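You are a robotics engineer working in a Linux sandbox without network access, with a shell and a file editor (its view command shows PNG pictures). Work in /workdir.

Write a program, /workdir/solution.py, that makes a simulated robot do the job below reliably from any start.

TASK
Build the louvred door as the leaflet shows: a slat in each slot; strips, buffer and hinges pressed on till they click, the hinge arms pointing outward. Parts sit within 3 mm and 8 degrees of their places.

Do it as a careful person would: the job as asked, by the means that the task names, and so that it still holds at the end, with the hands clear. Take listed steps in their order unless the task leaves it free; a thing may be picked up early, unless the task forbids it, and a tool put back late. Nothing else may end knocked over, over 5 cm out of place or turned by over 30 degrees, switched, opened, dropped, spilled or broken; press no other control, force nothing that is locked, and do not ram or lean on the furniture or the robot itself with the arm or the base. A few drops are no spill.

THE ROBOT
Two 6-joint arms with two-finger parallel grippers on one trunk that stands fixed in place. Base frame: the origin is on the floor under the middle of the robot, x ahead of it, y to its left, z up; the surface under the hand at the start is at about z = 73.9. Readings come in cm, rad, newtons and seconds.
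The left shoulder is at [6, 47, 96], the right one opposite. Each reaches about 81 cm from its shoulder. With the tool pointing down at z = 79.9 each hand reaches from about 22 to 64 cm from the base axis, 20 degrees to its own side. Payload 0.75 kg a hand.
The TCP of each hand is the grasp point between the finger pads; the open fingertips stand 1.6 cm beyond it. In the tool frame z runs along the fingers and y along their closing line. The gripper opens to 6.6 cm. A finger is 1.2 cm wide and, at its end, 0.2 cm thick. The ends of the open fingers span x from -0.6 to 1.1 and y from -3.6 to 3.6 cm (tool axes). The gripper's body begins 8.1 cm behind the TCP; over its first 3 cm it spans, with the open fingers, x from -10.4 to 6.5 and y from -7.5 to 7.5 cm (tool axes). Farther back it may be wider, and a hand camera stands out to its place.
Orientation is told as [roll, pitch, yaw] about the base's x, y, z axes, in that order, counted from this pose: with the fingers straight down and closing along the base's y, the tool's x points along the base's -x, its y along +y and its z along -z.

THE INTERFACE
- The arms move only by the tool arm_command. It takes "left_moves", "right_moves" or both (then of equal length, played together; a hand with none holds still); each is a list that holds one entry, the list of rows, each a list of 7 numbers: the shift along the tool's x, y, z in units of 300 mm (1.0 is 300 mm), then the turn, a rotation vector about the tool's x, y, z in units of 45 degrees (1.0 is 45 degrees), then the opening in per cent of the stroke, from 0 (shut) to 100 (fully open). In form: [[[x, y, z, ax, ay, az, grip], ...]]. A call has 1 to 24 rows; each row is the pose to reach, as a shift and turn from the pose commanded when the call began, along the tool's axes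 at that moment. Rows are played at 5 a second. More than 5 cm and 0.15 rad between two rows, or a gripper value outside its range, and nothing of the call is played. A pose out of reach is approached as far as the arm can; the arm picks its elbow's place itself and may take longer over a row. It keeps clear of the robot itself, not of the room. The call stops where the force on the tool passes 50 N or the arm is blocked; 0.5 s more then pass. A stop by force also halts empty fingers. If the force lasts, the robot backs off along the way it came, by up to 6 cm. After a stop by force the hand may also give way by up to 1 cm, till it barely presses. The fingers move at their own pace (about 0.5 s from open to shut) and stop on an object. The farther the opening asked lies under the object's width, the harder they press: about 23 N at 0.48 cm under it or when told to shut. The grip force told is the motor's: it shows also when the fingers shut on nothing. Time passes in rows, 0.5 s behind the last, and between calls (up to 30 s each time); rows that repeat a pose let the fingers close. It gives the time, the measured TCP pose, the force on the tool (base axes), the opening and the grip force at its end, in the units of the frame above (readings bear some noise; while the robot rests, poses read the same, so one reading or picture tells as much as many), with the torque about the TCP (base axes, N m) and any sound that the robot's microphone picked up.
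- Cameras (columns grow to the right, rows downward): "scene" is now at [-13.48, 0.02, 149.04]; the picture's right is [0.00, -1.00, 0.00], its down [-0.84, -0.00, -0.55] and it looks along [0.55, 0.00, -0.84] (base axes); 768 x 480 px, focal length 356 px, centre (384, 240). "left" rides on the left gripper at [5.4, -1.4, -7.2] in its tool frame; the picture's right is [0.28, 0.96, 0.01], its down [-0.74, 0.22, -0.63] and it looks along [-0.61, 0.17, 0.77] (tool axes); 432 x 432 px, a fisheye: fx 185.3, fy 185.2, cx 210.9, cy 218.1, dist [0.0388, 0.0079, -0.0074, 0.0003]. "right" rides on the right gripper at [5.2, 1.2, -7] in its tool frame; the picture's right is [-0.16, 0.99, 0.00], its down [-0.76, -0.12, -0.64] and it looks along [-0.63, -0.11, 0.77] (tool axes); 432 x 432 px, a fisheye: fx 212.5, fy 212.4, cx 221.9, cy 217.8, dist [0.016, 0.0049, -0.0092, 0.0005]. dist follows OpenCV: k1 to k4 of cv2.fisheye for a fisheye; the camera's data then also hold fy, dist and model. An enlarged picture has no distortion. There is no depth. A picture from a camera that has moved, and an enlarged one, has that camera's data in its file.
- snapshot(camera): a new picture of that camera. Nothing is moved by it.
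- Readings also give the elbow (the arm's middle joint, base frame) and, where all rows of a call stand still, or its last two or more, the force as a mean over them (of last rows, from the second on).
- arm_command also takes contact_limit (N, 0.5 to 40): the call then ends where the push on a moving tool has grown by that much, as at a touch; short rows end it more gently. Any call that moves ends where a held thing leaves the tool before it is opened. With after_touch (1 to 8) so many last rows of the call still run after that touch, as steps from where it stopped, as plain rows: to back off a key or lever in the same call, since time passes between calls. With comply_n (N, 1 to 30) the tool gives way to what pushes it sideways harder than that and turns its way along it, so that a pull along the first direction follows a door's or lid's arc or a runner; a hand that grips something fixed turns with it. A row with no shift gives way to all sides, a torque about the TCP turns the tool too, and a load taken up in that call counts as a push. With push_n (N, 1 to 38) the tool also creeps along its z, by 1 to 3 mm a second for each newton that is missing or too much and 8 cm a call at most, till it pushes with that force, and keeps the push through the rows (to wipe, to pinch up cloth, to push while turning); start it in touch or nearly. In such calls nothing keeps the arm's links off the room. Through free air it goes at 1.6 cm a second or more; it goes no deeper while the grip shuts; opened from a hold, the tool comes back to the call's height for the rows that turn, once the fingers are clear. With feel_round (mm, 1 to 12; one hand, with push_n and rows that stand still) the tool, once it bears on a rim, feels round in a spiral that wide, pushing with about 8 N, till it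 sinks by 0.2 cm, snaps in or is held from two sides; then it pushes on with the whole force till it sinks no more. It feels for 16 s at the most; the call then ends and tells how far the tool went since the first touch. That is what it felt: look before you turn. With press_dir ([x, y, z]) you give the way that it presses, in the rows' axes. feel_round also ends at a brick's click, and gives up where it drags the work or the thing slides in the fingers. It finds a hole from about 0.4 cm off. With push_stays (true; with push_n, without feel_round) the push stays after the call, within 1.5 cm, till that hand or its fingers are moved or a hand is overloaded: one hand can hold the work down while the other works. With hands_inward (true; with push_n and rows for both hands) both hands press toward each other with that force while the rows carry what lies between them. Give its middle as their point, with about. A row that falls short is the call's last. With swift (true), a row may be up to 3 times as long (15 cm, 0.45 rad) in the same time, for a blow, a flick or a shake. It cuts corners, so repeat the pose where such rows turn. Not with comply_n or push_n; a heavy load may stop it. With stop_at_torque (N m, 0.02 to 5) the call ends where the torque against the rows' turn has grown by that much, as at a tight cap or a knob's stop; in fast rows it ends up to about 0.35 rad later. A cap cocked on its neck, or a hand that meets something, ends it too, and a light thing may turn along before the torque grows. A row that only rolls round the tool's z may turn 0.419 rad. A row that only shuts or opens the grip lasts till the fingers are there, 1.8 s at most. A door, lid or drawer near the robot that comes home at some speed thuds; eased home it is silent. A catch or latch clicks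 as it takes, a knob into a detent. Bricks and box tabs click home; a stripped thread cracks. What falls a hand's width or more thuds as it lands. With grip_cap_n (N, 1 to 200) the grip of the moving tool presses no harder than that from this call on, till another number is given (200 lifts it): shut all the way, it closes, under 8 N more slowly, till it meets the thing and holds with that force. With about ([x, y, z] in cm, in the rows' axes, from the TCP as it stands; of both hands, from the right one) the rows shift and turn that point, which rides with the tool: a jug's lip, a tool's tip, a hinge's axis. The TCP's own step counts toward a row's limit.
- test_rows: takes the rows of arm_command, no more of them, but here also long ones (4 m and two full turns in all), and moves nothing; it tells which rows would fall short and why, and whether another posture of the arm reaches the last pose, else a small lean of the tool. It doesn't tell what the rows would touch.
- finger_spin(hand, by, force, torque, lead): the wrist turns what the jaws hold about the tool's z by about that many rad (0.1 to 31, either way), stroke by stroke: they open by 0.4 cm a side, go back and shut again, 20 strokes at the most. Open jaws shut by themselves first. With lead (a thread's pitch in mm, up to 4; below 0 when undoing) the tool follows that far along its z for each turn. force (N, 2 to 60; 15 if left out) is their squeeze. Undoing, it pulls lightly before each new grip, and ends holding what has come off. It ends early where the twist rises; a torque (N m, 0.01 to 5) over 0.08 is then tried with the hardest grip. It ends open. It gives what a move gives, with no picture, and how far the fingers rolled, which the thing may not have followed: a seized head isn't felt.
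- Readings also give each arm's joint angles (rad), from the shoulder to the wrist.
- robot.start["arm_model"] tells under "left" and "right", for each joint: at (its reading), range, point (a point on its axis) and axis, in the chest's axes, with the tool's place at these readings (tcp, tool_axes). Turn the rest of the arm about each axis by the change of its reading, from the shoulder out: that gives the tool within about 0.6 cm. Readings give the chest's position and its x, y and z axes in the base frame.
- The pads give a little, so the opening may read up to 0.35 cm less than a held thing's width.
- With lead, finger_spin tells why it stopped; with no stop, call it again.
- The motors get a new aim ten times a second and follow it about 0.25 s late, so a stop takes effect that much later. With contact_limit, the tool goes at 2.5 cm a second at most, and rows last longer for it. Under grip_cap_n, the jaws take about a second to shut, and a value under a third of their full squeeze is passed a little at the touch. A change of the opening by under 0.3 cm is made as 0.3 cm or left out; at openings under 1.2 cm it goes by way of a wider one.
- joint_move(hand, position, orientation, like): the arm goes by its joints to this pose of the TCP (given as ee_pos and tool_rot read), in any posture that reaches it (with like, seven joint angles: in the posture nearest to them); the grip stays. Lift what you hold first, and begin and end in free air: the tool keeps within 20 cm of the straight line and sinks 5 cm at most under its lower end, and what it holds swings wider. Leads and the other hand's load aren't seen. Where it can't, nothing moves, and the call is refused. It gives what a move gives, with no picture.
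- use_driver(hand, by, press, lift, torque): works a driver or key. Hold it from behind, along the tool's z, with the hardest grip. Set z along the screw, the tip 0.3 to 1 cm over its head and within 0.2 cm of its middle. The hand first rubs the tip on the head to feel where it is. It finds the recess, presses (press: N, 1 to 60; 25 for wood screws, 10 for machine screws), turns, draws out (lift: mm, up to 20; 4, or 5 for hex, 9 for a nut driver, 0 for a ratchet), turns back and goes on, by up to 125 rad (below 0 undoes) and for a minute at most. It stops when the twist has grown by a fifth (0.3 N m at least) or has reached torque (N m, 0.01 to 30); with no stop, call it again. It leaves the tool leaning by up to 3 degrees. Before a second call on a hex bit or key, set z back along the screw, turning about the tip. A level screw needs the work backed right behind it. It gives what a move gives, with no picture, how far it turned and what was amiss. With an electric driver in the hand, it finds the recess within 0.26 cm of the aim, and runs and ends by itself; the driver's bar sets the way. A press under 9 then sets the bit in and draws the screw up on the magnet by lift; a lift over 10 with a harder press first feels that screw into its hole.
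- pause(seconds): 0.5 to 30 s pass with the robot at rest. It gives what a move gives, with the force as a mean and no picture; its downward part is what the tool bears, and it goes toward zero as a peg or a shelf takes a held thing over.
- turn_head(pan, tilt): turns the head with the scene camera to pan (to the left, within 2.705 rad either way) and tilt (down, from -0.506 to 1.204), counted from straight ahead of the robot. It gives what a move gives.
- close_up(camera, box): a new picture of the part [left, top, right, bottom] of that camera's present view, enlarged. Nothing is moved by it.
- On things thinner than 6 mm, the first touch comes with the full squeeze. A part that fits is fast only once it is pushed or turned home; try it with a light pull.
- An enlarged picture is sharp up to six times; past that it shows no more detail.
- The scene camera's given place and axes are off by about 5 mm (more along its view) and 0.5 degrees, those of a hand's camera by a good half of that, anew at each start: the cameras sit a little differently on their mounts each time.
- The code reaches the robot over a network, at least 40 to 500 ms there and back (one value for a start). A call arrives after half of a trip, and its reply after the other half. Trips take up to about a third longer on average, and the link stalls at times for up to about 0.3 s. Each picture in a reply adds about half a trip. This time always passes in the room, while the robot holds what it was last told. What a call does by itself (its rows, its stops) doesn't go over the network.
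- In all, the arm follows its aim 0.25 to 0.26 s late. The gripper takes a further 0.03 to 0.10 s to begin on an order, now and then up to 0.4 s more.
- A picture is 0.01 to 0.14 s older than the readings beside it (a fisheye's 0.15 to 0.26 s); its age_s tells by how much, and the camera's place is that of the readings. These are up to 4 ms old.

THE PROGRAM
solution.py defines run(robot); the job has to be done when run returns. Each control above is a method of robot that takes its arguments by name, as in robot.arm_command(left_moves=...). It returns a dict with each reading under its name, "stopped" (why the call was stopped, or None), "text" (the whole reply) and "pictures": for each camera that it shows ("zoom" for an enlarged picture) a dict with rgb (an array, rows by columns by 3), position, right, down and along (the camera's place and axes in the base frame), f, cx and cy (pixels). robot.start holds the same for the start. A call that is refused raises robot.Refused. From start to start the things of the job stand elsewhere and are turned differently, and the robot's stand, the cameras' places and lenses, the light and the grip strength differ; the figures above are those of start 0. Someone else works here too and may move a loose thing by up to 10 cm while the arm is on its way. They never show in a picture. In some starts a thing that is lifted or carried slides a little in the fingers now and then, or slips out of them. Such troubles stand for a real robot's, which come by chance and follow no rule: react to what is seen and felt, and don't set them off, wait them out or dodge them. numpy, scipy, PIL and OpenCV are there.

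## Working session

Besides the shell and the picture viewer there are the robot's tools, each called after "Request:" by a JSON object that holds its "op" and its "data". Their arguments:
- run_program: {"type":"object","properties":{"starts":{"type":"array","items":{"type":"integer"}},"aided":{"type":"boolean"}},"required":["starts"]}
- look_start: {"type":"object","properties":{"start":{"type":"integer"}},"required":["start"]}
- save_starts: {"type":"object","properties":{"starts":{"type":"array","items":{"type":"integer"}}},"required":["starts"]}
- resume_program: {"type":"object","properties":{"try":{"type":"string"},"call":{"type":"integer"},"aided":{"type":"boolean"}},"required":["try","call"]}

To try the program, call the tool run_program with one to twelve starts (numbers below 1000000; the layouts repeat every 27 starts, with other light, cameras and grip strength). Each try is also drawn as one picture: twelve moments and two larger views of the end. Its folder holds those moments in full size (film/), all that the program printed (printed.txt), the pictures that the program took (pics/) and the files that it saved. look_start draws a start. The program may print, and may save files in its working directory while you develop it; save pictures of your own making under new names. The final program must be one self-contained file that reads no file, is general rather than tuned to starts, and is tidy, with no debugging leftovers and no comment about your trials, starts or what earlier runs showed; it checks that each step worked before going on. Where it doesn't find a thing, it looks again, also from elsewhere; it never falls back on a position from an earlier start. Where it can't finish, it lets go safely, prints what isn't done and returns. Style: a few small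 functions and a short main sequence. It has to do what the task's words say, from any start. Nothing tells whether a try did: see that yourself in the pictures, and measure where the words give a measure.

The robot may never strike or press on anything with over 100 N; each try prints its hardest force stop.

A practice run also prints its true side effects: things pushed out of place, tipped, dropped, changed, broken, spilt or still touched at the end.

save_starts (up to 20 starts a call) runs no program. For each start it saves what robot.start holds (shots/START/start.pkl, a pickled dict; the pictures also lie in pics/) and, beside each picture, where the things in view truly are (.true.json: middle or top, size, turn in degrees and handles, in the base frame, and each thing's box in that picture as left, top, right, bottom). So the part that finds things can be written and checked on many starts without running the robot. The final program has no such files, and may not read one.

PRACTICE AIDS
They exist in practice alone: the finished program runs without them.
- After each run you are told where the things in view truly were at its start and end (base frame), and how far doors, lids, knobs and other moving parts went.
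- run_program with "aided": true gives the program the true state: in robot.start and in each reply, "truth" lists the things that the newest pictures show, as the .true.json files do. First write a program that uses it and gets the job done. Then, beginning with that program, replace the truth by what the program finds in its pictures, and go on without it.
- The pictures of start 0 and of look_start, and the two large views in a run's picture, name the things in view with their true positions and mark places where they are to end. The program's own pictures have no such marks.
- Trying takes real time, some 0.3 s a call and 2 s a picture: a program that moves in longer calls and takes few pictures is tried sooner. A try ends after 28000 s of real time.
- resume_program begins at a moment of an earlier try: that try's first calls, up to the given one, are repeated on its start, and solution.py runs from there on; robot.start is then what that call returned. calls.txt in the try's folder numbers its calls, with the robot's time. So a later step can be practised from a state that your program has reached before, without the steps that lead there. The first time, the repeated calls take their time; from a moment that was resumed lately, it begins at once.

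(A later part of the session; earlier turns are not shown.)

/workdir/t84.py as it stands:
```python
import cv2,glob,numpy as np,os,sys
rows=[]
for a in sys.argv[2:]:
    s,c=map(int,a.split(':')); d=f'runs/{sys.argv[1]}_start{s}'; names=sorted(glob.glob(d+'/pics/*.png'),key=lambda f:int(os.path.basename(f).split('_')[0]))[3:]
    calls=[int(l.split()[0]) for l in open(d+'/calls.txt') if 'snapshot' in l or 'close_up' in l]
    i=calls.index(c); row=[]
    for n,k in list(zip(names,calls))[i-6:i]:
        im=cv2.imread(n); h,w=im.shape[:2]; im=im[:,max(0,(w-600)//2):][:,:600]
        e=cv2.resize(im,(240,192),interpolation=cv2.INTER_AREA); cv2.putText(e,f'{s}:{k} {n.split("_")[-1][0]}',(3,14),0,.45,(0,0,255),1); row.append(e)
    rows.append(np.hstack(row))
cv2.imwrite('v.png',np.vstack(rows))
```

View /workdir/v.png

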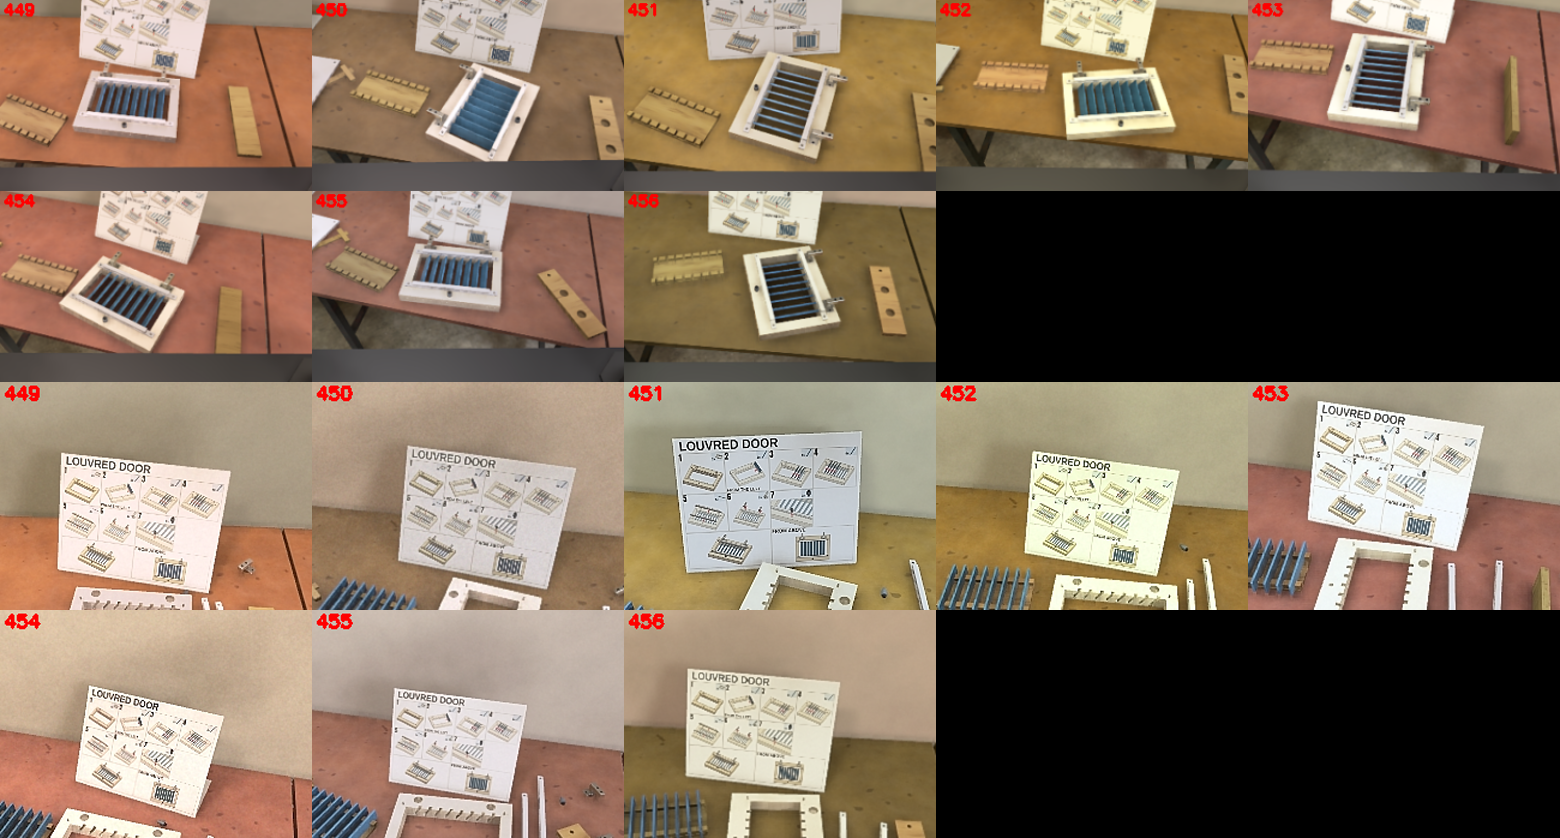

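View /workdir/a.png

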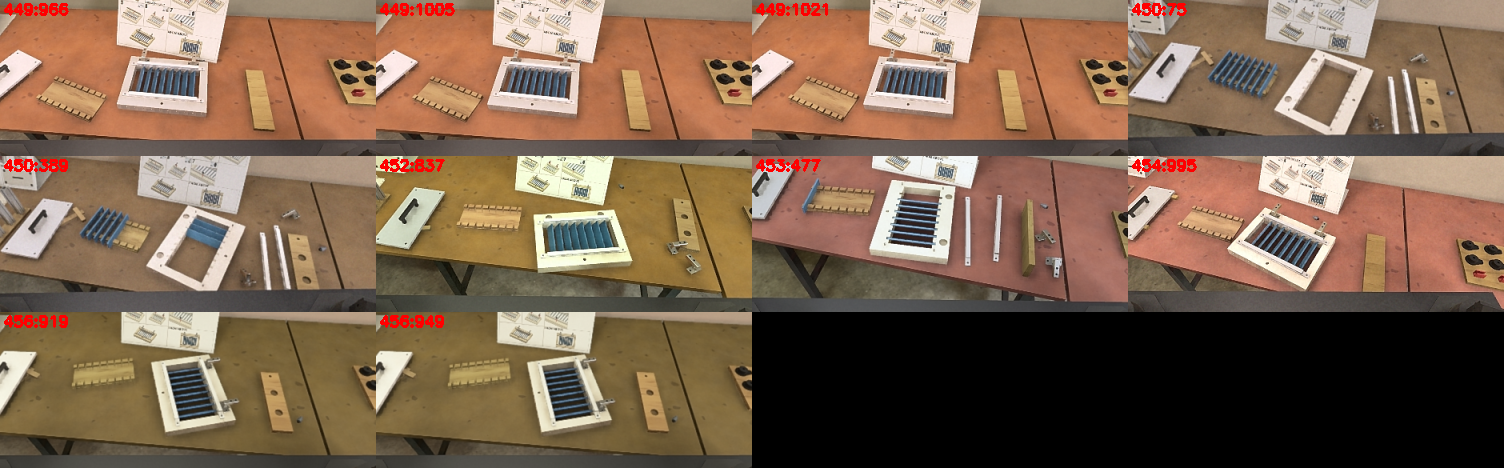

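```bash
cd /workdir; python t84.py 054 449:966 449:1005 449:1021 450:389 && cp v.png a.png && python t84.py 054 452:837 453:477 454:995 456:919 456:949; for p in 449:966 449:1005 449:1021 450:389 452:837 453:477 454:995 456:919 456:949; do s=${p%:*}; c=${p#*:}; printf "$p  "; awk -v c=$c '$1>c-30 && $1<=c {printf "%s", substr($4,1,1)}' runs/054_start$s/calls.txt; echo; done
```

```text
449:966  pspscaaaaaaaaaaaacaapsaaapsaas
449:1005  sapsacaapsaapsaaapscaaaaaaaaas
449:1021  apscaaaaaaaaasccccccaaapscaaas
450:389  pspscaaapspscaaapscaaaaaaaaaas
452:837  aaaacapsaapsaaaapscaaaaaaaaaas
453:477  caaaaaapspscaaapspscaaaapscaas
454:995  aaaaacaapsapsaaaapscaaaaaaaaas
456:919  aaaaaaacapsapsaaapscaaaaaaaaas
456:949  ccccccaaapscaaaaaapscaaaaaaaas
```

View /workdir/a.png

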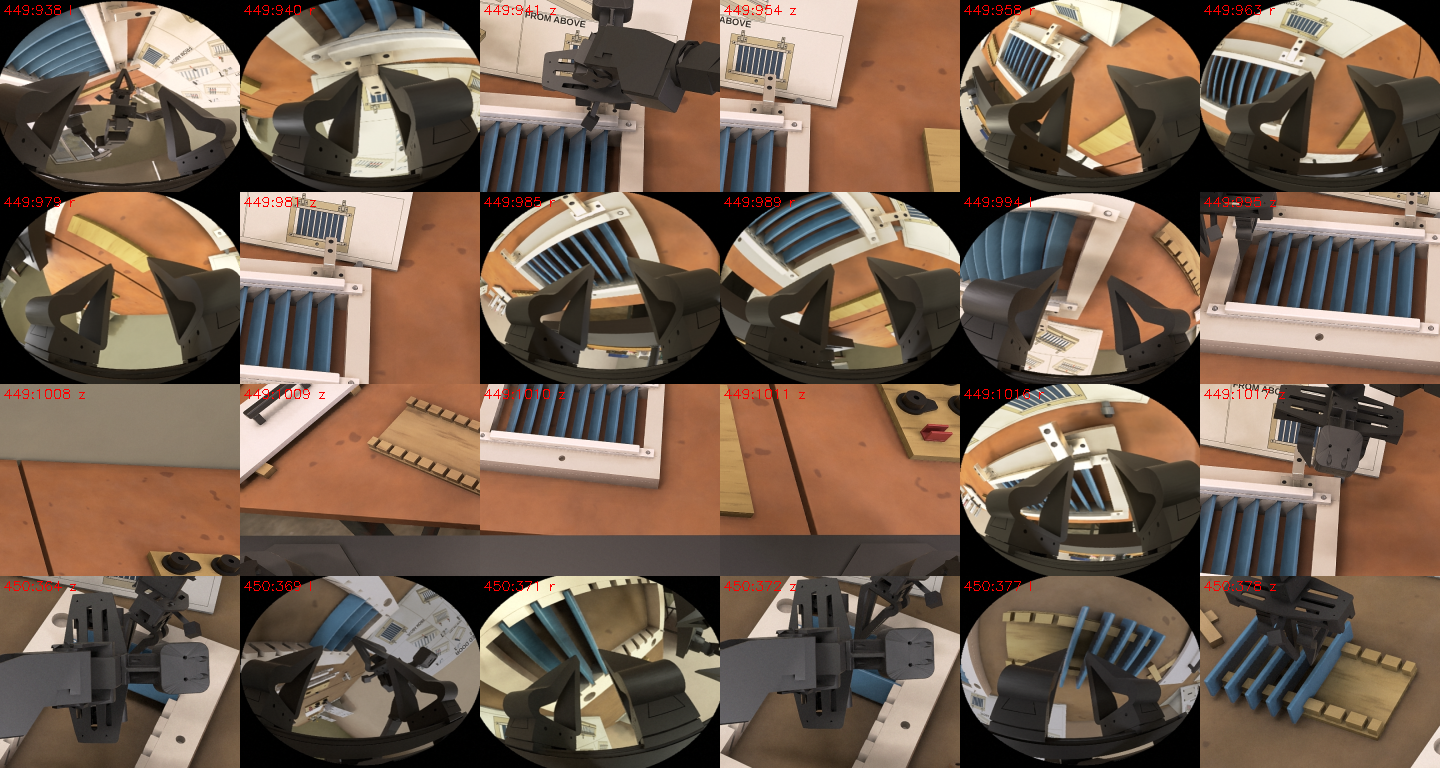

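View /workdir/v.png

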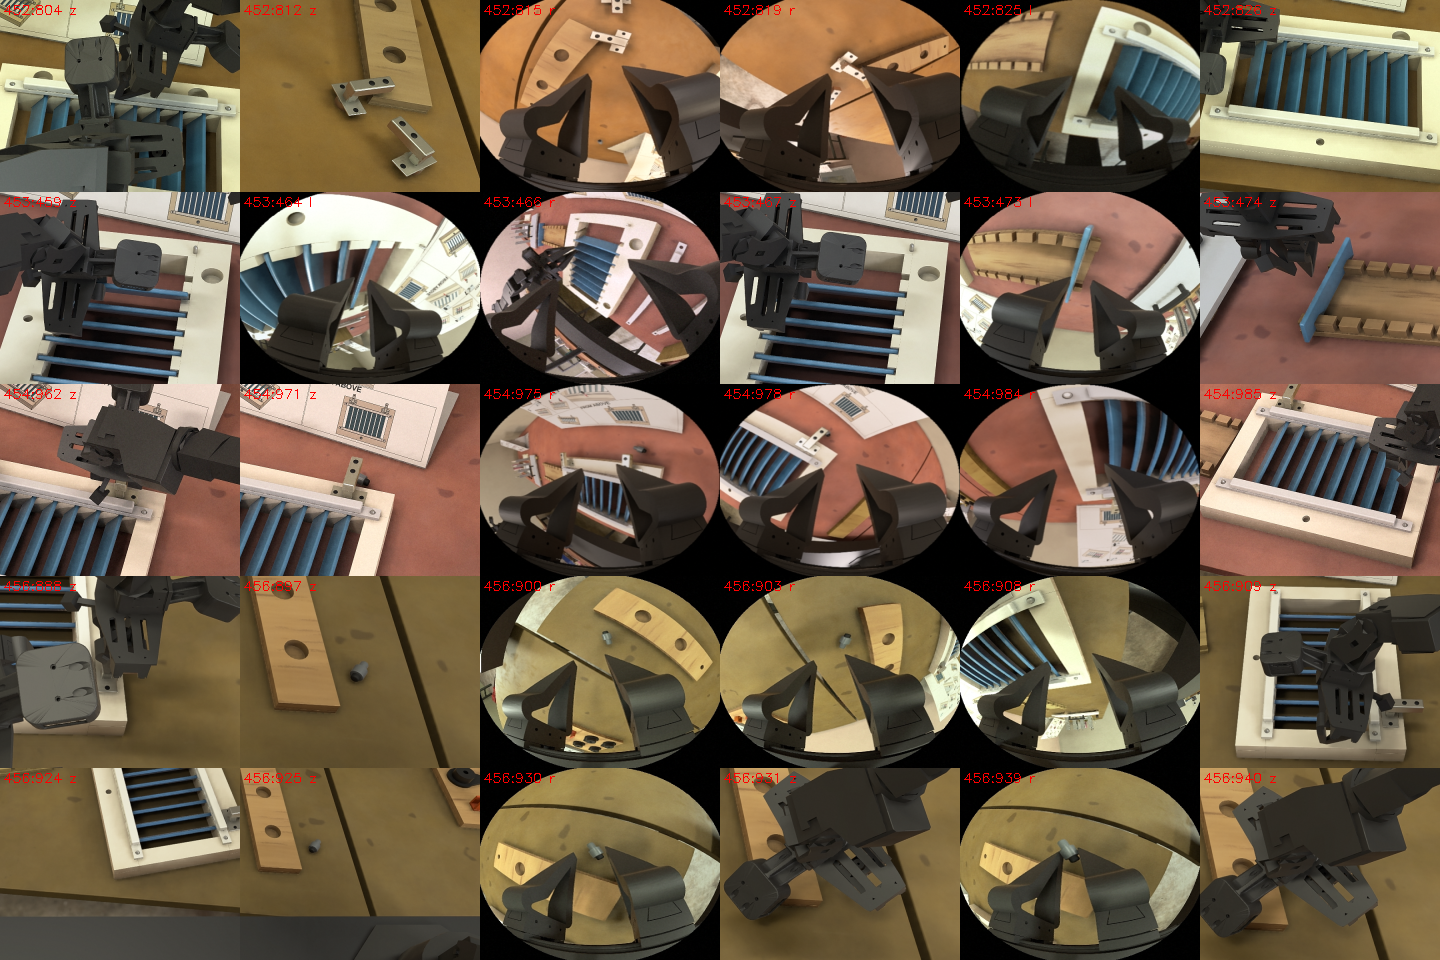

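```bash
cd /workdir; for d in runs/051_* runs/052_* runs/054_*; do cmp -s solution.py $d/solution.py && cat $d/printed.txt; done | sort | uniq -c; python -c "import solution; print(callable(solution.run))"
```

```text
     27 The door is built.
True
```

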